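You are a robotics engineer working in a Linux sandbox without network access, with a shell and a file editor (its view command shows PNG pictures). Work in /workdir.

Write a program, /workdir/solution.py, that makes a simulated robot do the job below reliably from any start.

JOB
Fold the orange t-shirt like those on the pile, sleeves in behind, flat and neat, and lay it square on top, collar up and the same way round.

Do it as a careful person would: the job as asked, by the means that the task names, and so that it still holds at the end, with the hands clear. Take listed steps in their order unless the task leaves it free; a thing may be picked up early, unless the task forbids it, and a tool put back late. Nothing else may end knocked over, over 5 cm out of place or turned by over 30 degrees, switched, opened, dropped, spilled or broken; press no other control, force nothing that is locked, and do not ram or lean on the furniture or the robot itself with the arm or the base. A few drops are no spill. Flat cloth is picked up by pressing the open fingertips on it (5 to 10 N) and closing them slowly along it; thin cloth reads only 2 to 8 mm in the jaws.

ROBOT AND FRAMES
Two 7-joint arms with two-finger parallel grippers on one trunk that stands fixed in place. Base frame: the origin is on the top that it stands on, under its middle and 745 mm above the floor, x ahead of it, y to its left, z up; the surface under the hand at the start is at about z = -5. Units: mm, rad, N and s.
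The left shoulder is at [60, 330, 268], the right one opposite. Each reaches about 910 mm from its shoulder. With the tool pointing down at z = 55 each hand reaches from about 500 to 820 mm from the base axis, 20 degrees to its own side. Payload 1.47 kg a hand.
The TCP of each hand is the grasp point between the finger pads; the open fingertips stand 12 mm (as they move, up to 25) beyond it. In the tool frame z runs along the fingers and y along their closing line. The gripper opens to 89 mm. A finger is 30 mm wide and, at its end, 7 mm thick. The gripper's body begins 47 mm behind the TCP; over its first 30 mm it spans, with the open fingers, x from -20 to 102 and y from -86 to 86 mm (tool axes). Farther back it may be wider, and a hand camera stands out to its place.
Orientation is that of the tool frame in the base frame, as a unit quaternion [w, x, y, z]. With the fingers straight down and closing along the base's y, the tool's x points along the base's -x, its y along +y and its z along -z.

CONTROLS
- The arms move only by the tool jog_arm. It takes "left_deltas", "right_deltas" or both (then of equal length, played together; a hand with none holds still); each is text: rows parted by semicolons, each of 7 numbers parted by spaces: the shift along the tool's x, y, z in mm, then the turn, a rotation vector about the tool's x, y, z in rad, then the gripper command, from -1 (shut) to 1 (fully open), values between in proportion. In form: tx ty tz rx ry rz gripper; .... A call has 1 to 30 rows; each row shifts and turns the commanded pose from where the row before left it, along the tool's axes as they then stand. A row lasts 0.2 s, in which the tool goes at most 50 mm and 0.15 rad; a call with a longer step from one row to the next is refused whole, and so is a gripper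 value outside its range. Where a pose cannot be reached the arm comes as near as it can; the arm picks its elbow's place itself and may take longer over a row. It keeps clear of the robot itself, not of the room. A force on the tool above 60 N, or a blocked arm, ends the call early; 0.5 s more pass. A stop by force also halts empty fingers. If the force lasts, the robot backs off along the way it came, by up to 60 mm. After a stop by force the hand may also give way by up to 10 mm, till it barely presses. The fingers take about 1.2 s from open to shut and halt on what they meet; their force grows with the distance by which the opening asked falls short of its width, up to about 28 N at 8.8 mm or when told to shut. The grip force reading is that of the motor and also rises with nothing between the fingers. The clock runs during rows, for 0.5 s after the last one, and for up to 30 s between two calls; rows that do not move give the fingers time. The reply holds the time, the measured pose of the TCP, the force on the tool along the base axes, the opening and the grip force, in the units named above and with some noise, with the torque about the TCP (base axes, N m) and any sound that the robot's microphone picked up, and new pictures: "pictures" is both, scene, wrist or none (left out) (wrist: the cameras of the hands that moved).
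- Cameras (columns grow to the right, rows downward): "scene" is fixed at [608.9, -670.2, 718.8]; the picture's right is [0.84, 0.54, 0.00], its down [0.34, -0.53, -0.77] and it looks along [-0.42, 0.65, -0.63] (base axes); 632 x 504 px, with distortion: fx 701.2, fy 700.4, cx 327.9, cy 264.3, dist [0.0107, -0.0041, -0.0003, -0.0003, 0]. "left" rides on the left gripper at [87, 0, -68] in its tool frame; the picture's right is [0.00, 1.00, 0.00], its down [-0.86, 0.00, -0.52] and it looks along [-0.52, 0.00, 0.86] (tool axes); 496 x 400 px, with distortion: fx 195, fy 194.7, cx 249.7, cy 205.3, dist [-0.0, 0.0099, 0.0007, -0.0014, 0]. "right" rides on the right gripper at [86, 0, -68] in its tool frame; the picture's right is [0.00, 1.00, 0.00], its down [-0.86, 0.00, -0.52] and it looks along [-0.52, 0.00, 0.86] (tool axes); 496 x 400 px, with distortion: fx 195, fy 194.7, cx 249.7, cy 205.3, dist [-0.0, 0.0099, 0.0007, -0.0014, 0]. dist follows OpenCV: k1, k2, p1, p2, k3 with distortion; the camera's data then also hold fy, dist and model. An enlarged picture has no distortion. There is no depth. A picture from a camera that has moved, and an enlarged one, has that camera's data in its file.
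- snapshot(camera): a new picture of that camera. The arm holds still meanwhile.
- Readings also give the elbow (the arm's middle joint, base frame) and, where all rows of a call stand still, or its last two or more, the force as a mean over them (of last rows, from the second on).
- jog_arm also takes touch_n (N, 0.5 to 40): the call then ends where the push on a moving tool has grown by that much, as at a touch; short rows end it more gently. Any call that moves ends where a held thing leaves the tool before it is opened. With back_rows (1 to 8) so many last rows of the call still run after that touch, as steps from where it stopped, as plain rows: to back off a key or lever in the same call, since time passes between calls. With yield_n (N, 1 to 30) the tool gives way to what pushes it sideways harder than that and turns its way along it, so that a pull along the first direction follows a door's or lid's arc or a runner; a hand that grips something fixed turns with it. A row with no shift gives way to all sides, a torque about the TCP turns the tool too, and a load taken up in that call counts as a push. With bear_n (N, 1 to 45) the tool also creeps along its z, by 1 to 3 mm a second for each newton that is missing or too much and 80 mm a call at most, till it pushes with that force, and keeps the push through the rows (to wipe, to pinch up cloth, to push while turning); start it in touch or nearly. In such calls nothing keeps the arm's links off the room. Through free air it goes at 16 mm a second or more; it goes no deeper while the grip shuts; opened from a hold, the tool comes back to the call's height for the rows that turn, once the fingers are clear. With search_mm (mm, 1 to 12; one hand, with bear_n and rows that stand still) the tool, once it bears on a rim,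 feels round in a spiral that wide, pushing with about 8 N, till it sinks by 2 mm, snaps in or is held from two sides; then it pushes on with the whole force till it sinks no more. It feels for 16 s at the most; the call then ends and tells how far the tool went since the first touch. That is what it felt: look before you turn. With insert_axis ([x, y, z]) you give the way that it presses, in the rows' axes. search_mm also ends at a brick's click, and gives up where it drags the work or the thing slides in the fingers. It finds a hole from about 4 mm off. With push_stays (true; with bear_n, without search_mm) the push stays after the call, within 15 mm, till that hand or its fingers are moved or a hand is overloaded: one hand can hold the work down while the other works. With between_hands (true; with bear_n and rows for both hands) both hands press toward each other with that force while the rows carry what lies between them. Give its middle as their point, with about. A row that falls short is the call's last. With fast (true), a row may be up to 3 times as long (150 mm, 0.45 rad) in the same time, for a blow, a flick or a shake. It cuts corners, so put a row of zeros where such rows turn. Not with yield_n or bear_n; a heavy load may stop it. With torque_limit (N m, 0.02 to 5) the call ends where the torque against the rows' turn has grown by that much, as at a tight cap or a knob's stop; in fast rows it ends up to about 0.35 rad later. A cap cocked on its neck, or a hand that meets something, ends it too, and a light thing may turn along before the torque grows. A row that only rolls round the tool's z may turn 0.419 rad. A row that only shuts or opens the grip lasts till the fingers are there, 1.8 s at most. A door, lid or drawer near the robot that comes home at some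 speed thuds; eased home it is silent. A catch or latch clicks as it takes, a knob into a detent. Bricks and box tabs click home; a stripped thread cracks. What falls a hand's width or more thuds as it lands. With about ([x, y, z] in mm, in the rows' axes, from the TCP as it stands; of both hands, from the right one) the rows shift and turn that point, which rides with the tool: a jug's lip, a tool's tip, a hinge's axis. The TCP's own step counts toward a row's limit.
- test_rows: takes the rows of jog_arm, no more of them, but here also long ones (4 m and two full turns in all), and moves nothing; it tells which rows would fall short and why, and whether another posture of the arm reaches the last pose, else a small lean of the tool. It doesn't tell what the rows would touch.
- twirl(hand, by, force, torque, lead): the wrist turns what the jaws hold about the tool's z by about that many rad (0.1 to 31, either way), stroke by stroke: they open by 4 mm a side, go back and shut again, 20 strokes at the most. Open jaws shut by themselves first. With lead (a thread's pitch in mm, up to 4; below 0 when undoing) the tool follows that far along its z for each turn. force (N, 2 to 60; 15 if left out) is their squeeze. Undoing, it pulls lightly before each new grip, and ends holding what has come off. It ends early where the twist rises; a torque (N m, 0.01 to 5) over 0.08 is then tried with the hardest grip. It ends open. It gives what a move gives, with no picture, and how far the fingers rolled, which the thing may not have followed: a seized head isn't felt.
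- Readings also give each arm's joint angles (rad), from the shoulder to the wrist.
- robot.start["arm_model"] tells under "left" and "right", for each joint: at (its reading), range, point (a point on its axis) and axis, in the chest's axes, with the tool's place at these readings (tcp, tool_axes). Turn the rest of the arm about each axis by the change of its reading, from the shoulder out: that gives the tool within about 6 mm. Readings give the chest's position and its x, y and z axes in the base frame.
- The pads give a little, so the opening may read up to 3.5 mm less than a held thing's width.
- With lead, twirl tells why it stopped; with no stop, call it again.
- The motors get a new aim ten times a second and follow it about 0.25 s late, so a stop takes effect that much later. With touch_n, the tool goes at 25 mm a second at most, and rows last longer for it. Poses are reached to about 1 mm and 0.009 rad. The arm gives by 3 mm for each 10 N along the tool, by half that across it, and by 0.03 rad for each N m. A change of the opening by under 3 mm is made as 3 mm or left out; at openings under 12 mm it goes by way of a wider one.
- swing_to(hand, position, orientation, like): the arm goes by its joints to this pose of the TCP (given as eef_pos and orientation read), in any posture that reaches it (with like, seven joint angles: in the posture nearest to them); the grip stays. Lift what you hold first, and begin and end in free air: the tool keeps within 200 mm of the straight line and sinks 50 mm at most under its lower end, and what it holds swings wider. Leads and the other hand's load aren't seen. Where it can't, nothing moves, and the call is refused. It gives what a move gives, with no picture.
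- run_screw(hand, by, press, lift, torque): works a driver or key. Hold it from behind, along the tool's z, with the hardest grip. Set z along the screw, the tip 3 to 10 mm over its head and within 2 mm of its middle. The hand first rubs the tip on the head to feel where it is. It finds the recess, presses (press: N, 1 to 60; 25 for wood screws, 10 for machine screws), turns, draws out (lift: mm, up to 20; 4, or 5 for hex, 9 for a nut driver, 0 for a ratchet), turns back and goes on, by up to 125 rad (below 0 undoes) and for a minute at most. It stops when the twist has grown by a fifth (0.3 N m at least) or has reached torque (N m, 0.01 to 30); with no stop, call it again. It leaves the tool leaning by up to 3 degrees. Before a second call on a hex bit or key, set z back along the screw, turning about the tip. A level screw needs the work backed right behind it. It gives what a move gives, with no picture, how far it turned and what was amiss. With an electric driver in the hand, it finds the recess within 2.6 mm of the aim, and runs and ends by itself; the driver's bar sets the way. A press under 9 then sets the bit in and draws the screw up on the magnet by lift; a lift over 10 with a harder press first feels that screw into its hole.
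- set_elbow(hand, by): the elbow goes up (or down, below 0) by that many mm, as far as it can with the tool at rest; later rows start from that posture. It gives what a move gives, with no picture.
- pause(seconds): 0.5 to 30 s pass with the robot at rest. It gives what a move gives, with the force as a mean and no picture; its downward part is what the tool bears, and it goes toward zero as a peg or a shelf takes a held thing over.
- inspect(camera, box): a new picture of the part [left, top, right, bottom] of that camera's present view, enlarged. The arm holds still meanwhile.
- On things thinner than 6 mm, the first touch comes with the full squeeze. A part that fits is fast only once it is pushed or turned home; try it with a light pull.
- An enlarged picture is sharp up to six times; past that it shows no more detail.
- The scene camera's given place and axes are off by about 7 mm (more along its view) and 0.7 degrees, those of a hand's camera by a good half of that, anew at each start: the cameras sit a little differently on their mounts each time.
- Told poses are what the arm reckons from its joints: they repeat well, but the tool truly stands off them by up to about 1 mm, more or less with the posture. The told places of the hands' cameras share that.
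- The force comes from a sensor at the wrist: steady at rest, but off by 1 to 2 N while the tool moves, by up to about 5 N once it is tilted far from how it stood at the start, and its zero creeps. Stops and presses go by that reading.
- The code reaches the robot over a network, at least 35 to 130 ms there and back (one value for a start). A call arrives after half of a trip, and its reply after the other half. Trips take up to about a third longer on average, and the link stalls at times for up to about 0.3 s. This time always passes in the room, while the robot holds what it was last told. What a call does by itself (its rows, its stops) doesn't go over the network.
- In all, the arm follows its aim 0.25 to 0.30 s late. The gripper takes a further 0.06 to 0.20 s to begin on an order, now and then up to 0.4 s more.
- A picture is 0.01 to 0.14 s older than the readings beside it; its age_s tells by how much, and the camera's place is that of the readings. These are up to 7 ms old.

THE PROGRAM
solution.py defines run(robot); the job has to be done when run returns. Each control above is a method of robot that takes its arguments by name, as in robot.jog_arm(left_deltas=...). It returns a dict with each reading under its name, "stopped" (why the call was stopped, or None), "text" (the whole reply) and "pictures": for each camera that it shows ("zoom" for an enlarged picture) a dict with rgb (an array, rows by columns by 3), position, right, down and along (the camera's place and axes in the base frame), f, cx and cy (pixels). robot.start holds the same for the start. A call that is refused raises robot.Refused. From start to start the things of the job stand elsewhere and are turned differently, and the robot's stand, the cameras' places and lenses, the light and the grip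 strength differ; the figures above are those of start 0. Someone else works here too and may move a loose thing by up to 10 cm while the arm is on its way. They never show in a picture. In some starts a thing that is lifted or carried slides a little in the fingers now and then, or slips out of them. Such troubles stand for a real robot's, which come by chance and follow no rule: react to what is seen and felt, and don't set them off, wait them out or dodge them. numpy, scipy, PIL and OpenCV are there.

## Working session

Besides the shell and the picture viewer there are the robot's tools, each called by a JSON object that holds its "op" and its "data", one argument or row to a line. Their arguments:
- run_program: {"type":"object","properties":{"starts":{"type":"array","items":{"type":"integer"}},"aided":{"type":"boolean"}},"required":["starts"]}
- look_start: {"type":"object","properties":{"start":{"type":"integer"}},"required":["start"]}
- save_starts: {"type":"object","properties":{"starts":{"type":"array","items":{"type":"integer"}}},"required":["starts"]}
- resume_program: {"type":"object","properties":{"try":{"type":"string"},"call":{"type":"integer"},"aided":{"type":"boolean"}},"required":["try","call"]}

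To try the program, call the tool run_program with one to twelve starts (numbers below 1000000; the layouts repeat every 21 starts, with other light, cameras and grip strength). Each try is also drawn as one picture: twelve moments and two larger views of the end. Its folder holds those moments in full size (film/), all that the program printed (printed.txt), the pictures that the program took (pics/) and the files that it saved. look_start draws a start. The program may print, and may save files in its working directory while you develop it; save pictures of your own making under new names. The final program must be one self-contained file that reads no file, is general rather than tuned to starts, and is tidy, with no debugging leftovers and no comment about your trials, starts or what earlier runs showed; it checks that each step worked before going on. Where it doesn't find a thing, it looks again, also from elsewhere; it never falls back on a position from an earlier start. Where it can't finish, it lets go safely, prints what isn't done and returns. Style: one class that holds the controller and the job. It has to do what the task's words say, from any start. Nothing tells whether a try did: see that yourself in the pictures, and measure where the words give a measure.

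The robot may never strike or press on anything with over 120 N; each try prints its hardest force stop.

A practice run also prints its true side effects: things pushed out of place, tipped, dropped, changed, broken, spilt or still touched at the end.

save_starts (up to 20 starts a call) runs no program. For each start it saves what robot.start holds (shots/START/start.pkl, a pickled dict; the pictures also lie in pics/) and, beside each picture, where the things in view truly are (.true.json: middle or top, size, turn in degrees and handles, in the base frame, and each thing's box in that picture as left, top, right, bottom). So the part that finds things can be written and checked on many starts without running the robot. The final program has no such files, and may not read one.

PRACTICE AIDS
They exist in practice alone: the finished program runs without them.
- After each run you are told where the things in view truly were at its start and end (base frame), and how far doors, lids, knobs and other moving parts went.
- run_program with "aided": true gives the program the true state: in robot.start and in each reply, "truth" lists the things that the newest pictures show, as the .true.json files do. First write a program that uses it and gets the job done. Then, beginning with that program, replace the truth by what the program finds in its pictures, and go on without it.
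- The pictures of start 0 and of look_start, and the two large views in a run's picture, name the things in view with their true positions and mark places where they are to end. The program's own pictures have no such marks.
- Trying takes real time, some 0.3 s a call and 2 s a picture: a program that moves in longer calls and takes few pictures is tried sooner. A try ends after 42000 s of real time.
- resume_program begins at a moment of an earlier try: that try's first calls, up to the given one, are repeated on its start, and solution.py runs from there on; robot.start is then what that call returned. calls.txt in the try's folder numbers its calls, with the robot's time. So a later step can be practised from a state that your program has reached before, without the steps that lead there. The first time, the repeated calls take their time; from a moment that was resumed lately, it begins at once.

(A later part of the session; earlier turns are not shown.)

```bash
cd /workdir && ls src dev && wc -l src/* && cat src/a_head.py
```

```text
dev:
__pycache__
base.py
build.sh
core.py
dry.py
ed.py
exp.py
lib.py
m.png
m2.png
mock.py
mont.py
plan.py
surv.py
view.py
why.py

src:
a_head.py
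b_cloth.py
c_arm.py
d_see.py
e_job.py
z_dev.py
  256 src/a_head.py
  115 src/b_cloth.py
  254 src/c_arm.py
  116 src/d_see.py
  240 src/e_job.py
   50 src/z_dev.py
 1031 total
"""Fold the orange t-shirt and lay it on the pile of folded shirts.

The shirt is shaken out and laid face down, its sides and sleeves are folded
in, the collar half is folded over the hem half, and the folded shirt is slid
up onto the pile. The hand cameras check every step.

Lengths are in mm and angles in rad. A frame is (x, y, heading) on the table.
A waypoint is (x, y, height over the table, yaw, tilt x, tilt y, opening) of
the shut fingertips, and a track is an array of waypoints.
"""
import itertools

import cv2
import numpy as np
from scipy.optimize import least_squares
from scipy.spatial import cKDTree
from scipy.spatial.transform import Rotation

HANDS = ("left", "right")
OTHER = {"left": "right", "right": "left"}
UP = np.array([0.0, 0.0, 1.0])
QUARTER = np.pi / 2

# The arm: link lengths, and balls (centre from the fingertips in tool axes, radius) around the hand.
TIP, TOOL, WRIST, FOREARM, UPPER_ARM, FOREARM_DIP = 25.0, 272.0, 76.0, 351.0, 298.0, 0.22
CAMERA = np.array([87.0, 0.0, -93.0])
CAMERA_AXES = np.array([[0, 1, 0], [-0.857, 0, -0.515], [-0.515, 0, 0.857]])
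HAND_BALLS = np.array([
    [0, 0, -20, 25], [0, 42, -80, 38], [0, -42, -80, 38], [0, 22, -128, 41], [0, -22, -128, 41],
    [85, 0, -97, 26], [55, 0, -130, 22], [0, 0, -185, 44], [0, 0, -235, 47], [0, 0, -285, 50]], float)
RADII = np.r_[HAND_BALLS[:, 3], 62, 60, 52, 60, 80, 70, 70]

# The trunk's foot, bracket and mast, as rods: two ends and a radius.
TRUNK = (((0, 0, 0), (0, 0, 40), 55), ((-80, 0, 90), (45, 0, 90), 34), ((0, 0, 0), (-130, 0, 800), 20))

# Half of the flat shirt's outline, from the middle of its hem: toward the collar, and to the side.
HALF_SHIRT = np.array([[0, 159], [260, 162], [256, 202], [341, 247], [399, 130], [424, 60], [438, 52],
                       [424, 22]], float)
SHIRT = np.vstack([HALF_SHIRT, HALF_SHIRT[::-1] * [1, -1]])
HEM, SLEEVE, LENGTH = HALF_SHIRT[0], HALF_SHIRT[3], HALF_SHIRT[6, 0]


# -------------------------------------------------------------------- geometry

def norm(v):
    return np.linalg.norm(v, axis=-1)


def unit(v):
    return v / np.maximum(norm(v), 1e-9)[..., None]


def dot(a, b):
    return np.sum(a * b, axis=-1)


def heading(v):
    return np.arctan2(v[..., 1], v[..., 0])


def toward(angle):
    return np.stack([np.cos(angle), np.sin(angle)], -1)


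def wrap(angle, about=0.0, period=2 * np.pi):
    return (angle - about + period / 2) % period - period / 2 + about


def turned(vectors, angle):
    vectors = np.asarray(vectors, float)
    return vectors[..., :1] * toward(angle) + vectors[..., 1:2] * toward(angle + QUARTER)


def to_base(frame, points):
    """Points given in a frame, in the base's axes."""
    return frame[..., :2] + turned(points, frame[..., 2])


def to_frame(frame, points):
    """Points given in the base's axes, in a frame."""
    return turned(points - frame[..., :2], -frame[..., 2])


def at_height(places, z):
    return np.concatenate([places, np.full(places.shape[:-1] + (1,), z)], -1)


def mesh(*axes):
    return np.stack(np.meshgrid(*axes, indexing="ij"), -1)


def box(half):
    """The corners of a box about the origin."""
    return np.array([[1, 1], [-1, 1], [-1, -1], [1, -1]]) * np.asarray(half, float)


def outside_box(points, half):
    """How far points lie outside a box about the origin; below zero inside it."""
    over = np.abs(points) - half
    return norm(np.maximum(over, 0)) + np.minimum(over.max(-1), 0)


def to_rod(points, first, second):
    """How far points lie from the line between two ends."""
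    points, rod = points - first, np.subtract(second, first)
    return norm(points - np.clip(points @ rod / (rod @ rod), 0, 1)[..., None] * rod)


def along_outline(corners, spacing):
    """Evenly spaced points on a closed outline."""
    loop = np.vstack([corners, corners[:1]]).astype(float)
    run_up = np.r_[0, np.cumsum(norm(np.diff(loop, axis=0)))]
    at = np.arange(0, run_up[-1], spacing)
    return np.stack([np.interp(at, run_up, column) for column in loop.T], -1)


def area(outline):
    return cv2.contourArea(outline.astype(np.float32))


def centroid(outline):
    moments = cv2.moments(outline.astype(np.float32))
    return np.array([moments["m10"], moments["m01"]]) / moments["m00"]


# -------------------------------------------------------------------- tracks

def way(place, height, yaw, tilt=(0, 0), opening=0.0):
    return np.array([place[0], place[1], height, yaw, tilt[0], tilt[1], opening], float)


def raised(waypoint, height):
    """The waypoint, lifted to at least a height."""
    return np.r_[waypoint[:2], max(waypoint[2], height), waypoint[3:]]


def placed(frame, track):
    """A track given in a frame, in the base's axes."""
    track = np.asarray(track)
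    return np.c_[to_base(frame, track[:, :2]), track[:, 2], track[:, 3] + frame[2],
                 turned(track[:, 4:6], frame[2]), track[:, 6]]


def subdivide(track, parts):
    """The track with each leg cut into equal parts."""
    at = np.linspace(0, len(track) - 1, (len(track) - 1) * parts + 1)
    return np.stack([np.interp(at, np.arange(len(track)), column) for column in np.transpose(track)], -1)


def tool_axes(track):
    """The tool's axes, as columns, at each waypoint: straight down at its yaw, then tilted."""
    tilt = Rotation.from_rotvec(np.c_[track[:, 5], -track[:, 4], np.zeros(len(track))])
    down = Rotation.from_rotvec(np.pi * np.c_[toward(track[:, 3] / 2), np.zeros(len(track))])
    return (tilt * down).as_matrix()


# -------------------------------------------------------------------- pictures

def camera_of(picture, mount=np.zeros(6)):
    """A picture's camera, as its place and its axes in rows, corrected for how it sits on its mount."""
    axes = np.array([picture["right"], picture["down"], picture["along"]])
    return picture["position"] + mount[3:] @ axes, Rotation.from_rotvec(mount[:3] / 500).as_matrix() @ axes


def pixels_of(picture, rays):
    """The pixels at which rays, given in the camera's axes, show."""
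    x, y = (rays[..., axis] / np.maximum(rays[..., 2], 1) for axis in (0, 1))
    k1, k2, p1, p2, k3 = picture.get("dist", np.zeros(5))
    r = np.minimum(x * x + y * y, 4)
    gain = 1 + r * (k1 + r * (k2 + r * k3))
    column = picture["f"] * (x * gain + 2 * p1 * x * y + p2 * (r + 2 * x * x)) + picture["cx"]
    row = picture.get("fy", picture["f"]) * (y * gain + p1 * (r + 2 * y * y) + 2 * p2 * x * y) + picture["cy"]
    return np.clip(np.stack([column, row], -1), -1e4, 1e4)


def rays_of(picture, pixels):
    """The rays, in the camera's axes, through pixels of a hand camera's whole picture."""
    lens = np.array([[picture["f"], 0, picture["cx"]], [0, picture["fy"], picture["cy"]], [0, 0, 1]])
    flat = cv2.undistortPoints(np.array(pixels, float)[:, None], lens, np.array(picture["dist"], float))
    return at_height(flat[:, 0], 1.0)


def land(camera, rays, z):
    """Where a camera's rays meet a level plane."""
    position, axes = camera
    rays = rays @ axes
    return position[:2] + rays[:, :2] * (z - position[2]) / np.minimum(rays[:, 2:], -0.05)


def in_view(pixels):
    """How far pixels lie inside that part of a hand camera's picture which the open hand leaves free."""
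    across, row = np.abs(pixels[..., 0] - 248), pixels[..., 1]
    return np.min([248 - across, row, 325 - row, np.maximum(238 - row, 72 - across)], axis=0)


def tints(picture, camera, points):
    """How warm and how green, on a log scale, a picture shows points of the base frame; nan where it doesn't."""
    light = np.log(cv2.GaussianBlur(picture["rgb"].astype(np.float32), (0, 0), 0.8) + 6)
    tint = light @ np.array([[1, -0.5], [0, 1], [-1, -0.5]], np.float32)
    pixels = pixels_of(picture, (points - camera[0]) @ camera[1].T).astype(np.float32)
    seen = cv2.remap(tint, pixels, None, cv2.INTER_LINEAR, borderValue=(np.nan, np.nan))
    if "dist" in picture:
        seen[in_view(pixels) < 0] = np.nan
    return seen


def edges_of(picture):
    """The rays through a picture's edges, and those one pixel farther along them, the bright side on the left."""
    down, right = np.gradient(cv2.GaussianBlur(picture["rgb"][..., 2].astype(np.float32), (0, 0), 1.2))
    strong = cv2.Canny((50 * right).astype(np.int16), (50 * down).astype(np.int16), 100, 150, L2gradient=True) > 0
    pixels = np.argwhere(strong)[:, ::-1]
    along = unit(np.c_[-down[strong], right[strong]])
    free = in_view(pixels) > 3
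    return rays_of(picture, pixels[free]), rays_of(picture, (pixels + along)[free])


def outline_of(places, mask):
    """The outline of the largest patch in a map, anticlockwise in steps of 2 mm; None if there is no large one."""
    mask = cv2.morphologyEx(mask.astype(np.uint8), cv2.MORPH_OPEN, np.ones((3, 3), np.uint8))
    mask = cv2.morphologyEx(mask, cv2.MORPH_CLOSE, np.ones((5, 5), np.uint8))
    patches = [places[patch[:, 0, 1], patch[:, 0, 0]]
               for patch in cv2.findContours(mask, cv2.RETR_EXTERNAL, cv2.CHAIN_APPROX_NONE)[0]]
    largest = max(patches, key=area, default=None)
    if largest is None or area(largest) < 10000:
        return None
    return along_outline(np.mean([np.roll(largest, shift, 0) for shift in range(-2, 3)], 0), 2)


def rectangle_around(points, normals, inner):
    """The heading and the four sides' offsets of the rectangle around the inner places that most edges lie on."""
    found = []
    for angle in np.arange(0, QUARTER, 0.01):
        votes, offsets = 0, []
        for normal in angle + QUARTER * np.arange(4):
            least = (inner @ toward(normal)).max()
            facing = points[np.abs(wrap(normals - normal)) < 0.12]
            counts = np.histogram(facing @ toward(normal), 200, (least, least + 1200))[0]
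            counts = np.convolve(counts, [1, 2, 2, 2, 1], "same") + 100 * (np.arange(200) == 5)
            votes += counts.max()
            offsets.append(least + 6 * counts.argmax() + 3)
        found.append((votes, angle, *offsets))
    return np.array(max(found)[1:])


def fit_box(outline, about):
    """The frame and half size of the box that an outline's sides lie on, its heading near a given one."""
    tangents = np.roll(outline, -8, 0) - np.roll(outline, 8, 0)
    angle = np.angle(np.sum(np.exp(4j * heading(tangents)))) / 4
    for spread in (0.25, 0.15):
        off = wrap(heading(tangents) - angle, 0, QUARTER)
        angle += off[np.abs(off) < spread].mean()
    angle = wrap(angle, about, QUARTER)
    low, high = np.percentile(turned(outline, -angle), [5, 95], axis=0)
    return np.r_[turned((low + high) / 2, angle), angle], (high - low) / 2
```

```bash
cd /workdir && cat src/b_cloth.py src/c_arm.py
```

```text
# -------------------------------------------------------------------- the shirt's outline

def corners_of(outline, least=0.8):
    """The indices of an outline's outward corners."""
    bend = wrap(heading(np.roll(outline, -15, 0) - outline) - heading(outline - np.roll(outline, 15, 0)))
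    sharpest = np.max([np.roll(bend, shift) for shift in range(-15, 16)], 0)
    return np.flatnonzero((bend == sharpest) & (bend > least))


def outermost(points, direction):
    return points[np.argmax(points @ np.asarray(direction, float))]


def find_hem(outline):
    """The frame of a hem that lies free, heading into the shirt, and its left and right corner; else None."""
    found = []
    for first, second in itertools.permutations(corners_of(outline), 2):
        edge = np.roll(outline, -first, 0)[:(second - first) % len(outline) + 1]
        frame = np.r_[(edge[0] + edge[-1]) / 2, heading(edge[-1] - edge[0]) + QUARTER]
        sides = np.array([outline[first - 55] - edge[0], outline[(second + 55) % len(outline)] - edge[-1]])
        faults = np.r_[abs(norm(edge[-1] - edge[0]) - 2 * HEM[1] + 12) / 35, abs(len(edge) - HEM[1]) / 25,
                       np.abs(to_frame(frame, edge)[:, 0]).max() / 35, np.abs(wrap(heading(sides) - frame[2])) / 0.6]
        if faults.max() < 1:
            found.append((faults.sum(), frame, edge[[0, -1]]))
    if not found:
        return None
    _, frame, ends = min(found, key=lambda option: option[0])
    return frame, np.array([outermost(outline[norm(outline - end) < 25], turned((-1, side), frame[2]))
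                            for end, side in zip(ends, (1, -1))])


def fit_outline(shape, outline, frame):
    """The frame near a given one that lays a shape on an outline, and the widest gap left between the two."""
    shape, near = along_outline(shape, 4), cKDTree(outline)
    frame = least_squares(lambda trial: near.query(to_base(trial, shape))[0], frame, loss="cauchy", f_scale=6,
                          x_scale=(1, 1, 0.005), max_nfev=40).x
    shape = to_base(frame, shape)
    return frame, max(near.query(shape)[0].max(), cKDTree(shape).query(outline)[0].max())


# -------------------------------------------------------------------- the hands' tracks

def pinch(place, yaw, opening):
    return [way(place, 3, yaw, opening=opening), way(place, 9, yaw)]


def release(waypoint, onward, opening=26):
    """Opens the fingers a little, brushes the cloth out of them and leaves upward."""
    return [waypoint + way(share * np.asarray(onward), rise, 0, opening=opening)
            for share, rise in ((0, 0), (1, 6), (1, 70))]


def trail(place, yaw, lane):
    """Lifts the shirt by one spot and trails it out along a lane, so that its far end comes first."""
    turn = wrap(0, yaw - lane[2], np.pi)
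    lay = [way((along, 0), height, turn) for along, height in ((140, 500), (40, 420), (260, 130), (400, 55), (450, 14))]
    return [np.vstack([*pinch(place, yaw, 32), way(place, 200, yaw), placed(lane, lay + release(lay[-1], (20, 0), 32))])]


def hang_by_ends(ends, site):
    """Lifts the shirt by both ends, the left one first, and lays it down again, the hem at the site's origin."""
    yaw, half = heading(ends[0] - ends[1]), 0.48 * norm(ends[0] - ends[1])
    turn = wrap(QUARTER, yaw - site[2])
    tracks = []
    for end, side in zip(ends, (1, -1)):
        lay = [way((along, side * half), height, turn) for along, height in ((-20, 400), (-50, 350), (190, 50), (290, 14))]
        tracks.append(np.vstack([*pinch(end, yaw, 32), way(end, 150, yaw),
                                 placed(site, lay + release(lay[-1], (0, 0), 40))]))
    return tracks


def lay_by_hem(site, half=145.0):
    """Lays down the shirt that hangs from its hem, collar first."""
    lay = [[way((LENGTH + 25, across), 420, QUARTER), way((130, across), 75, QUARTER),
            way((10, across), 14, QUARTER, (0.5, 0))] for across in (half, -half)]
    return [placed(site, [way((LENGTH - 50, track[0][1]), 460, QUARTER), *track, *release(track[-1], (-15, 0))])
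            for track in lay]


def hang_by_hem(hem, corners, site, flip):
    """Peels the shirt off the table by its hem and lays it down at a site, on its other face with flip."""
    spots = corners + turned([(2, -14), (2, 14)], hem[2])
    yaw = hem[2] + QUARTER
    tracks = []
    for spot, lay in zip(spots, lay_by_hem(site, norm(spots[0] - spots[1]) / 2 - 1)[::-1 if flip else 1]):
        lay[:, 3] = yaw + wrap(site[2] - hem[2] + flip * np.pi)
        tracks.append(np.vstack([*pinch(spot, yaw, 30), way(spot + 200 * toward(hem[2]), 455, yaw), lay]))
    return tracks


def fold_over(place, end, yaw, opening, height, tilt):
    """Takes the cloth's edge at a place and carries it over in an arch."""
    onward, span = unit(end - place), norm(end - place)
    arch = [way(place + (end - place) * (1 - np.cos(np.pi * share)) / 2,
                8 + (height - 8) * share + 0.36 * span * np.sin(np.pi * share), yaw, -tilt * share * onward)
            for share in np.arange(1, 7) / 6]
    return np.array(pinch(place, yaw, opening) + arch + release(arch[-1], 22 * onward, 24))


def fold_side(shirt, corner, sleeve, crease):
    """Folds a side of the flat shirt in by its hem corner and its sleeve, given in the shirt's frame."""
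    side = np.sign(crease)
    spots = [corner + (14, -2 * side), sleeve + (-4, -5 * side)]
    return [placed(shirt, fold_over(spot, spot * (1, -1) + (0, 2 * crease + 10 * side), 0, 30, 14, 0.55))
            for spot in spots]


def fold_down(shirt, shoulders):
    """Folds the collar half over the hem half by the shoulders, given in the shirt's frame."""
    tracks = [fold_over(spot - (4, 0), np.array([12, spot[1]]), QUARTER, 40, 22, 0.4) for spot in shoulders]
    for track in tracks:
        track[:, 5] = -0.15 * np.sign(track[0, 1])
    return [placed(shirt, track) for track in tracks]


class ShirtFolder:
    """The controller of both arms and the steps of the job. A step that fails raises RuntimeError."""

    def __init__(self, robot):
        self.robot = robot
        self.reading = robot.start
        chest = np.array(robot.start["chest position"])
        self.shoulder = {hand: chest + robot.start["arm_model"][hand]["point"][1] for hand in HANDS}
        self.lens = {hand: robot.start["pictures"][hand] for hand in HANDS}
        self.mount = {hand: np.zeros(6) for hand in HANDS}
        self.white = {hand: np.zeros(2) for hand in HANDS}
        self.table_z = -5.0
        self.edges = self.walls = np.zeros((0, 3))
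        self.pile = self.pile_half = None
        self.pile_height = 40.0
        self.state = {hand: self.read_state(hand) for hand in HANDS}

    # ---------------------------------------------------------------- the arms' geometry

    def azimuth(self, hand, place):
        return heading(place[..., :2] - self.shoulder[hand][:2])

    def tips(self, track):
        return track[..., :3] + self.table_z * UP

    def links(self, hand, tips, fingers):
        """Elbow, wrist and forearm axis with the elbow up, and by how much the pose strains the arm."""
        shoulder = self.shoulder[hand]
        flange = tips - TOOL * fingers
        out = unit((flange - shoulder) * [1, 1, 0])
        forearm = out
        for _ in range(3):
            wrist = flange - WRIST * unit(forearm - fingers * dot(forearm, fingers)[..., None] + 0.05 * out)
            span = norm(wrist - shoulder)
            line = unit(wrist - shoulder)
            foot = (UPPER_ARM ** 2 - FOREARM ** 2 + span ** 2) / (2 * span)
            rise = np.sqrt(np.maximum(UPPER_ARM ** 2 - foot ** 2, 0))
            above = unit(UP - line * line[..., 2:])
            elbow = shoulder + line * foot[..., None] + above * rise[..., None]
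            dip = (np.arctan2(rise, span - foot) + FOREARM_DIP)[..., None]
            forearm = line * np.cos(dip) - above * np.sin(dip)
        bend = dot(fingers, -line * np.sin(dip) - above * np.cos(dip))
        strain = np.max([200 - span, span - 628, 115 - dot(wrist - shoulder, out), 150 * (0.2 - bend)], axis=0)
        return elbow, wrist, forearm, strain

    def lean(self, hand, track, steps=31):
        """The track with the tool leant toward or away from the shoulder as far as reaching it takes."""
        track, chosen = track.copy(), np.arange(len(track))
        for extra in (np.zeros(1), np.linspace(-1, 1, steps)):
            extra = 1.5 * extra * np.abs(extra)
            tilts = track[chosen, None, 4:6] + extra[:, None] * toward(self.azimuth(hand, track[chosen]))[:, None]
            angle = norm(tilts)[..., None]
            fingers = np.concatenate([unit(tilts) * np.sin(angle), -np.cos(angle)], -1)
            strain = np.maximum(self.links(hand, self.tips(track[chosen])[:, None], fingers)[3], 0)
            track[chosen, 4:6] = tilts[np.arange(len(chosen)), np.argmin(strain + np.abs(extra), axis=1)]
            chosen = chosen[strain[:, 0] > 0]
            if not chosen.size:
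                break
        return track

    def body(self, hand, track, parts=3):
        """Along a track: the centres of the balls around the arm, and its room to its limits and to fixed things."""
        wanted = subdivide(track, parts)
        track = self.lean(hand, wanted)
        tips, axes = self.tips(track), tool_axes(track)
        elbow, wrist, forearm, strain = self.links(hand, tips, axes[:, :, 2])
        shoulder = self.shoulder[hand]
        arm = [wrist, wrist - 80 * forearm, wrist - 160 * forearm, wrist - 250 * forearm, elbow,
               (2 * elbow + shoulder) / 3, (elbow + 2 * shoulder) / 3]
        centres = np.concatenate([tips[:, None] + HAND_BALLS[:, :3] @ axes.transpose(0, 2, 1), np.stack(arm, 1)], 1)
        offset = tips - TOOL * axes[:, :, 2] - wrist
        roll = wrap(np.arctan2(dot(offset, axes[:, :, 1]), dot(offset, axes[:, :, 0])),
                    track[:, 3] - self.azimuth(hand, track))
        room = [200 * (2.85 - np.abs(roll)), 99 - 20 * np.maximum(strain, 0),
                45 + 4 * track[:, 2] - 200 * norm(track[:, 4:6] - wanted[:, 4:6]),
                3 * (centres[..., 2] - RADII - self.table_z)[:, 1:].min(1)]
        room += [(wall[2] - centres[..., :2] @ wall[:2] - RADII).min(1) for wall in self.walls]
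        other = self.shoulder[OTHER[hand]]
        room.append((to_rod(centres, shoulder * (1 - UP), shoulder) - 66 - RADII)[:, :len(HAND_BALLS)].min(1))
        room += [(to_rod(centres, foot, top) - radius - RADII).min(1)
                 for foot, top, radius in ((other * (1 - UP), other, 75), *TRUNK)]
        if self.pile is not None:
            beside = outside_box(to_frame(self.pile, centres[..., :2]), self.pile_half)
            over = centres[..., 2] - self.table_z - self.pile_height
            room.append(3 * (np.hypot(np.maximum(beside, 0), np.maximum(over, 0)) - RADII)[:, 1:].min(1))
        return centres, np.min(room, axis=0)

    @staticmethod
    def room_between(first, second):
        """The room that two arms, as body gives them, have to each other and to all else at each moment."""
        gaps = norm(first[0][:, :, None] - second[0][:, None]) - RADII[:, None] - RADII
        return np.minimum(gaps.min((1, 2)), np.minimum(first[1], second[1]))

    def resting_places(self, hand):
        roll = np.clip(self.state[hand][3] - self.azimuth(hand, self.state[hand]), -1.6, 1.6)
        return [way(self.shoulder[hand][:2] + 270 * toward(angle), 420, angle + roll, opening=89)
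                for angle in np.linspace(-2, 2, 11)]

    def aside(self, hand, busy):
        """Where a hand can wait, high up, while the other arm, as body gives it, works; and the room there."""
        state = self.state[hand]
        places = [way(state, 420, state[3], opening=89)] + self.resting_places(hand)
        rooms = [self.room_between((busy[0], np.inf), self.body(hand, [place])).min() for place in places]
        best = np.argmax(np.minimum(rooms, 70) - 0.03 * norm(np.array(places)[:, :2] - state[:2]))
        return places[best], rooms[best]

    def assign(self, roles):
        """Gives one or two tracks to the hands, either way round and less tilted if need be.

        Returns the least room along them and each hand's track.
        """
        options, found = [[] for _ in roles], []
        for tilt in (1, 0.6, 0.2):
            for (role, listed), hand in itertools.product(zip(roles, options), HANDS):
                roll = role[:, 3] - self.azimuth(hand, role)
                first = np.ceil(-(roll.min() + roll.max()) / 2 / np.pi - 1)
                for turn in np.pi * np.array([first, first + 1]):
                    if np.abs(roll + turn).max() < max(3, np.ptp(roll) / 2 + 1.6):
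                        track = np.c_[role[:, :3], role[:, 3] + turn, tilt * role[:, 4:6], role[:, 6]]
                        listed.append((hand, track, self.body(hand, track), tilt, np.abs(roll + turn).max()))
            for choice in itertools.product(*options):
                hands, tracks, bodies, tilts, rolls = zip(*choice)
                if len(set(hands)) == len(hands) and min(tilts) == tilt:
                    room = (self.room_between(*bodies) if len(hands) == 2 else bodies[0][1]).min()
                    merit = min(room, 15) + 0.2 * min(room, 50) + 10 * sum(tilts) - sum(rolls)
                    found.append((merit, room, dict(zip(hands, tracks))))
            _, room, tracks = max(found, key=lambda option: option[0])
            if room > 15 or not np.vstack(roles)[:, 4:6].any():
                break
        return room, tracks

    # ---------------------------------------------------------------- moving

    def read_pose(self, hand):
        w, x, y, z = self.reading[hand + "_orientation"]
        return np.array(self.reading[hand + "_eef_pos"], float), Rotation.from_quat([x, y, z, w]).as_matrix()

    def read_state(self, hand):
        """The waypoint at which the hand stands, its yaw unwound as the last joint is."""
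        position, axes = self.read_pose(hand)
        tilt = unit(axes[:2, 2]) * np.arccos(np.clip(-axes[2, 2], -1, 1))
        yaw = heading(Rotation.from_rotvec([-tilt[1], tilt[0], 0]).apply(axes[:, 0]))
        roll = np.sign(self.shoulder[hand][1]) * self.reading[hand + "_joint angles"][6]
        tip, opening = position + TIP * axes[:, 2], self.reading[hand + "_opening"]
        return way(tip, tip[2] - self.table_z, wrap(yaw, self.azimuth(hand, position) + roll), tilt,
                   opening if opening > 18 else 0)

    def rows(self, tracks, step, turn):
        """Cuts tracks into rows of equal duration: the TCP's place, its axes and the opening at each."""
        parts = 10
        dense = {hand: self.lean(hand, subdivide([self.state[hand], *track], parts), 121)
                 for hand, track in tracks.items()}
        cost = 1e-6
        for path in dense.values():
            turns = Rotation.from_matrix(tool_axes(path))
            cost = np.maximum(cost, norm(np.diff(path[:, :3], axis=0)) / step)
            cost = np.maximum(cost, (turns[:-1].inv() * turns[1:]).magnitude() / turn)
        clock = np.r_[0, np.cumsum(cost)]
        legs = [np.linspace(a, b, int(np.ceil(b - a)) + 1)[1:] for a, b in zip(clock[::parts], clock[parts::parts])]
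        rows = {}
        for hand, path in dense.items():
            path = np.stack([np.interp(np.concatenate(legs), clock, column) for column in path.T], -1)
            axes = tool_axes(path)
            openings = np.repeat([waypoint[6] for waypoint in tracks[hand]], [len(leg) for leg in legs])
            rows[hand] = list(zip(self.tips(path) - TIP * axes[:, :, 2], axes, openings))
        return rows

    def deltas(self, hand, rows):
        """Rows as the text that jog_arm takes."""
        position, axes = self.read_pose(hand)
        lines = []
        for next_position, next_axes, opening in rows:
            values = [*(next_position - position) @ axes, *Rotation.from_matrix(axes.T @ next_axes).as_rotvec(),
                      min(opening / 44.5 - 1, 1)]
            lines.append(" ".join(f"{value:.4f}" for value in values))
            position, axes = next_position, next_axes
        return ";".join(lines)

    def move(self, tracks, step=42.0, turn=0.125, **options):
        """Plays the hands' tracks together from where they stand."""
        rows = self.rows(tracks, step, turn)
        for first in range(0, len(next(iter(rows.values()))), 30):
            try:
                self.reading = self.robot.jog_arm(
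                    **{hand + "_deltas": self.deltas(hand, rows[hand][first:first + 30]) for hand in rows}, **options)
                trouble = self.reading["stopped"] or ("out of reach" in self.reading["text"] and "a move fell short")
            except self.robot.Refused as refusal:
                trouble = str(refusal)
            if trouble:
                self.state = {hand: self.read_state(hand) for hand in HANDS}
                raise RuntimeError(trouble)
        for hand, track in tracks.items():
            self.state[hand] = np.array(track[-1])
            if "bear_n" in options:
                self.state[hand][:3] = self.read_state(hand)[:3]

    def travel(self, goals):
        """Brings both empty hands to waypoints through free air, by the way that leaves the most room."""
        options = []
        for hand in HANDS:
            start, goal = raised(self.state[hand], 100), raised(goals[hand], 100)
            vias = [(start + goal) / 2, start, goal, raised(start, goal[2]), raised(goal, start[2])]
            for angle in self.azimuth(hand, np.array(vias[:3])):
                vias.append(way(self.shoulder[hand][:2] + 270 * toward(angle), 250, vias[0][3]))
            tracks = np.array([[self.state[hand], start, via, goal, goals[hand]] for via in vias])
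            tracks[:, 2, 6] = goal[6]
            options.append([(rank, track, self.body(hand, track, 6)) for rank, track in enumerate(tracks)])
        found = []
        for choice in itertools.product(*options):
            ranks, tracks, bodies = zip(*choice)
            room = self.room_between(*bodies)
            found.append((np.sum(np.maximum(30 - room, 0) ** 2) + 20 * sum(ranks), room, tracks))
        _, room, tracks = min(found, key=lambda option: option[0])
        if room.min() < min(room[0], 0) - 10:
            raise RuntimeError("there is no free way for the arms")
        tracks = np.array(tracks)
        moving = np.abs(np.diff(tracks, axis=1)).max((0, 2)) > 1e-3
        if moving.any():
            self.move(dict(zip(HANDS, tracks[:, 1:][:, moving])))

    def straighten(self, hand):
        """Brings the elbow of an arm that stands in free air back over the line from shoulder to hand."""
        joints = self.reading[hand + "_joint angles"]
        if abs(joints[2]) > 0.3:
            side, azimuth = np.sign(self.shoulder[hand][1]), self.azimuth(hand, self.state[hand])
            like = [-side * azimuth, joints[1], 0, joints[3], 0, joints[5], side * (self.state[hand][3] - azimuth)]
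            try:
                self.reading = self.robot.swing_to(hand=hand, position=list(self.reading[hand + "_eef_pos"]),
                                                   orientation=list(self.reading[hand + "_orientation"]),
                                                   like=[float(angle) for angle in like])
            except self.robot.Refused:
                self.reading = self.robot.set_elbow(hand=hand, by=150)

    def touch(self, place, start, end):
        """The height at which shut fingertips, going down between two heights, touch something."""
        _, tracks = max((self.assign([np.array([way(place, start, yaw), way(place, max(end, 0), yaw)])])
                         for yaw in (0, QUARTER)), key=lambda option: min(option[0], 30))
        (hand, track), = tracks.items()
        self.approach(tracks, start)
        try:
            self.move({hand: [way(place, end, track[0, 3])]}, step=3, touch_n=3)
        except RuntimeError:
            height = self.state[hand][2]
            self.move({hand: track[:1]})
            return height
        raise RuntimeError("the fingers felt nothing where a surface should be")

    def approach(self, tracks, height):
        """Brings hands over the starts of their tracks; a hand without one gets out of the way."""
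        goals = {hand: raised(track[0], height) for hand, track in tracks.items()}
        for hand in set(HANDS) - set(tracks):
            goals[hand], _ = self.aside(hand, self.body(OTHER[hand], tracks[OTHER[hand]]))
        self.travel(goals)
```

```bash
cd /workdir && cat src/d_see.py
```

```text
    # ---------------------------------------------------------------- seeing

    def tint(self, shots, places, height):
        """How much warmer and greener than the table the shots, as (hand, picture), show places on average."""
        points = at_height(places, self.table_z + height)
        seen = np.array([tints(picture, camera_of(picture, self.mount[hand]), points) - self.white[hand]
                         for hand, picture in shots])
        return np.nansum(seen, 0) / np.maximum(np.isfinite(seen).sum(0), 1)

    def warmth(self, shots, centre, half, height):
        """A map from above: its cells' places, and how warm in colour the things on the table are there."""
        places = centre + mesh(*[np.linspace(-half, half, 500)] * 2)
        return places, self.tint(shots, places, height)[..., 0] * (self.on_table(places) > 5)

    def on_table(self, places):
        return np.min(self.edges[:, 2] - places @ self.edges[:, :2].T, axis=-1, initial=1e3)

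    def clearance(self, places):
        """How far places lie from the table's edges, the robot's stands and the pile."""
        stands = [norm(places - shoulder[:2]) - 68 for shoulder in self.shoulder.values()]
        return np.min([self.on_table(places), norm(places) - 58, *stands,
                       outside_box(to_frame(self.pile, places), self.pile_half + 8)], axis=0)

    def survey(self):
        """Turns both hands where they stand to see the whole table, the walls and the pile. Returns the shots."""
        starts = dict(self.state)
        shots = list(self.lens.items())
        for share in (0.8, 0.4, 0, -0.4):
            self.move({hand: [way(start, 450, share * start[3], opening=89)] * 2 for hand, start in starts.items()},
                      pictures="wrist")
            shots += [(hand, self.reading["pictures"][hand]) for hand in HANDS]
        self.read_room(shots)
        return shots

    def read_room(self, shots):
        """Finds the cameras' colour casts, the pile's rough place, the table's edges and the walls."""
        ahead = at_height(mesh(np.arange(150, 450, 10.0), np.arange(-300, 300, 10.0)), self.table_z)
        for hand in HANDS:
            seen = [tints(picture, camera_of(picture), ahead) for taker, picture in shots if taker == hand]
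            self.white[hand] = np.nanmedian(seen, axis=(0, 1, 2))
        places, warmth = self.warmth(shots, np.array([200, 0]), 900, self.pile_height)
        pile = outline_of(places, warmth < -0.33)
        if pile is None:
            raise RuntimeError("no pile of folded shirts is in sight")
        self.pile, self.pile_half = fit_box(pile, 0)
        self.find_table(shots, np.vstack([pile + 15 * unit(pile - self.pile[:2])]
                                         + [shoulder[:2] + box((30, 30)) for shoulder in self.shoulder.values()]))
        walls = []
        for side, edge in enumerate(self.edges):
            span = np.linspace(-self.edges[side - 1, 2], self.edges[side - 3, 2], 40)
            beyond = turned(mesh(edge[2] + np.arange(40, 140, 10), span), heading(edge))
            tint = self.tint(shots, beyond, 0)
            if np.mean(tint[..., 1] - tint[..., 0] / 2 > 0.07) > max(0.15, 3 * np.mean(tint[..., 0] > 0.2)):
                walls.append(edge + [0, 0, 15])
        self.walls = np.reshape(walls, (-1, 3))

    def find_table(self, shots, inner):
        """Fits the table's edges, and with them how each camera sits on its mount, to the edges in the shots."""
        edges = [edges_of(picture) for _, picture in shots]

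        def landed(mounts, which=0):
            return np.vstack([land(camera_of(picture, mounts[HANDS.index(hand)]), rays[which], self.table_z)
                              for (hand, picture), rays in zip(shots, edges)])

        def misses(guess):
            points = landed(guess[5:].reshape(2, 6))
            return (dot(points, toward(guess[0] + sides * QUARTER)) - guess[1 + sides]) / far

        told = np.zeros((2, 6))
        normals = heading(landed(told, 1) - landed(told)) - QUARTER
        eyes = np.repeat([picture["position"] for _, picture in shots], [len(rays[0]) for rays in edges], axis=0)
        far = np.maximum(norm(at_height(landed(told), self.table_z) - eyes) / 500, 1) ** 1.5
        guess = np.r_[rectangle_around(landed(told), normals, inner), told.ravel()]
        sides = np.round((normals - guess[0]) / QUARTER).astype(int) % 4
        kept = (np.abs(misses(guess)) < 18) & (np.abs(wrap(normals - guess[0], 0, QUARTER)) < 0.12)
        doubt = np.r_[0.1, [30] * 4, [3] * 12]
        fit = least_squares(lambda trial: np.r_[0.6 * np.arcsinh(misses(trial)[kept] / 2), (trial - guess) / doubt],
                            guess, max_nfev=12).x
        self.edges = np.c_[toward(fit[0] + QUARTER * np.arange(4)), fit[1:5]]
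        self.mount = dict(zip(HANDS, fit[5:].reshape(2, 6)))

    def viewpoint(self, places):
        """The hand and the waypoint from which its camera sees some places best from above."""
        centre = (places.min(0) + places.max(0)) / 2
        shifts = np.arange(-240, 241, 60)
        grid = mesh(shifts, shifts, (330, 400, 470), np.arange(-4, 5) * np.pi / 6, (0, 0.15, 0.3)).reshape(-1, 5)
        ways = np.c_[grid[:, :4], grid[:, 4:] * toward(grid[:, 3]), np.full(len(grid), 89)]
        axes = tool_axes(ways)
        ways[:, :2] += centre - (axes @ CAMERA)[:, :2]
        rays = (at_height(places, 0.0) - (ways[:, :3] + axes @ CAMERA)[:, None]) @ axes @ CAMERA_AXES.T
        sight = np.minimum(in_view(pixels_of(self.lens["left"], rays)).min(1), 10) - 0.06 * norm(grid[:, :2])
        ways, sight = ways[np.argsort(-sight)[:600]], -np.sort(-sight)[:600]
        found = []
        for hand in HANDS:
            reached = norm(self.lean(hand, ways) - ways) < 0.02
            merit = (sight + np.minimum(self.body(hand, ways, 1)[1], 45) - 200 * ~reached
                     - 1.5 * np.abs(ways[:, 3] - self.state[hand][3]) + 0.01 * ways[:, 2]
                     - 0.01 * norm(ways[:, :2] - self.shoulder[hand][:2]))
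            found.append((merit.max(), hand, ways[merit.argmax()]))
        return max(found)[1:]

    def look(self, places, height=4.0, margin=50.0):
        """Takes an enlarged picture of some places from above and returns it as a map of warmth."""
        centre = (places.min(0) + places.max(0)) / 2
        places = places[np.argmax(places @ toward(np.arange(16) * np.pi / 8).T, axis=0)]
        hand, waypoint = self.viewpoint(places)
        self.approach({hand: [waypoint]}, 0)
        for arm in HANDS:
            self.straighten(arm)
        position, axes = self.read_pose(hand)
        around = at_height(places + margin * unit(places - centre), self.table_z)
        pixels = pixels_of(self.lens[hand], ((around - position) @ axes - CAMERA - TIP * UP) @ CAMERA_AXES.T)
        part = np.clip([pixels.min(0), pixels.max(0)], 0, (495, 325)).astype(int).ravel().tolist()
        picture = self.robot.inspect(camera=hand, box=part)["pictures"]["zoom"]
        return self.warmth([(hand, picture)], centre, np.abs(around[:, :2] - centre).max() + 30, height)
```

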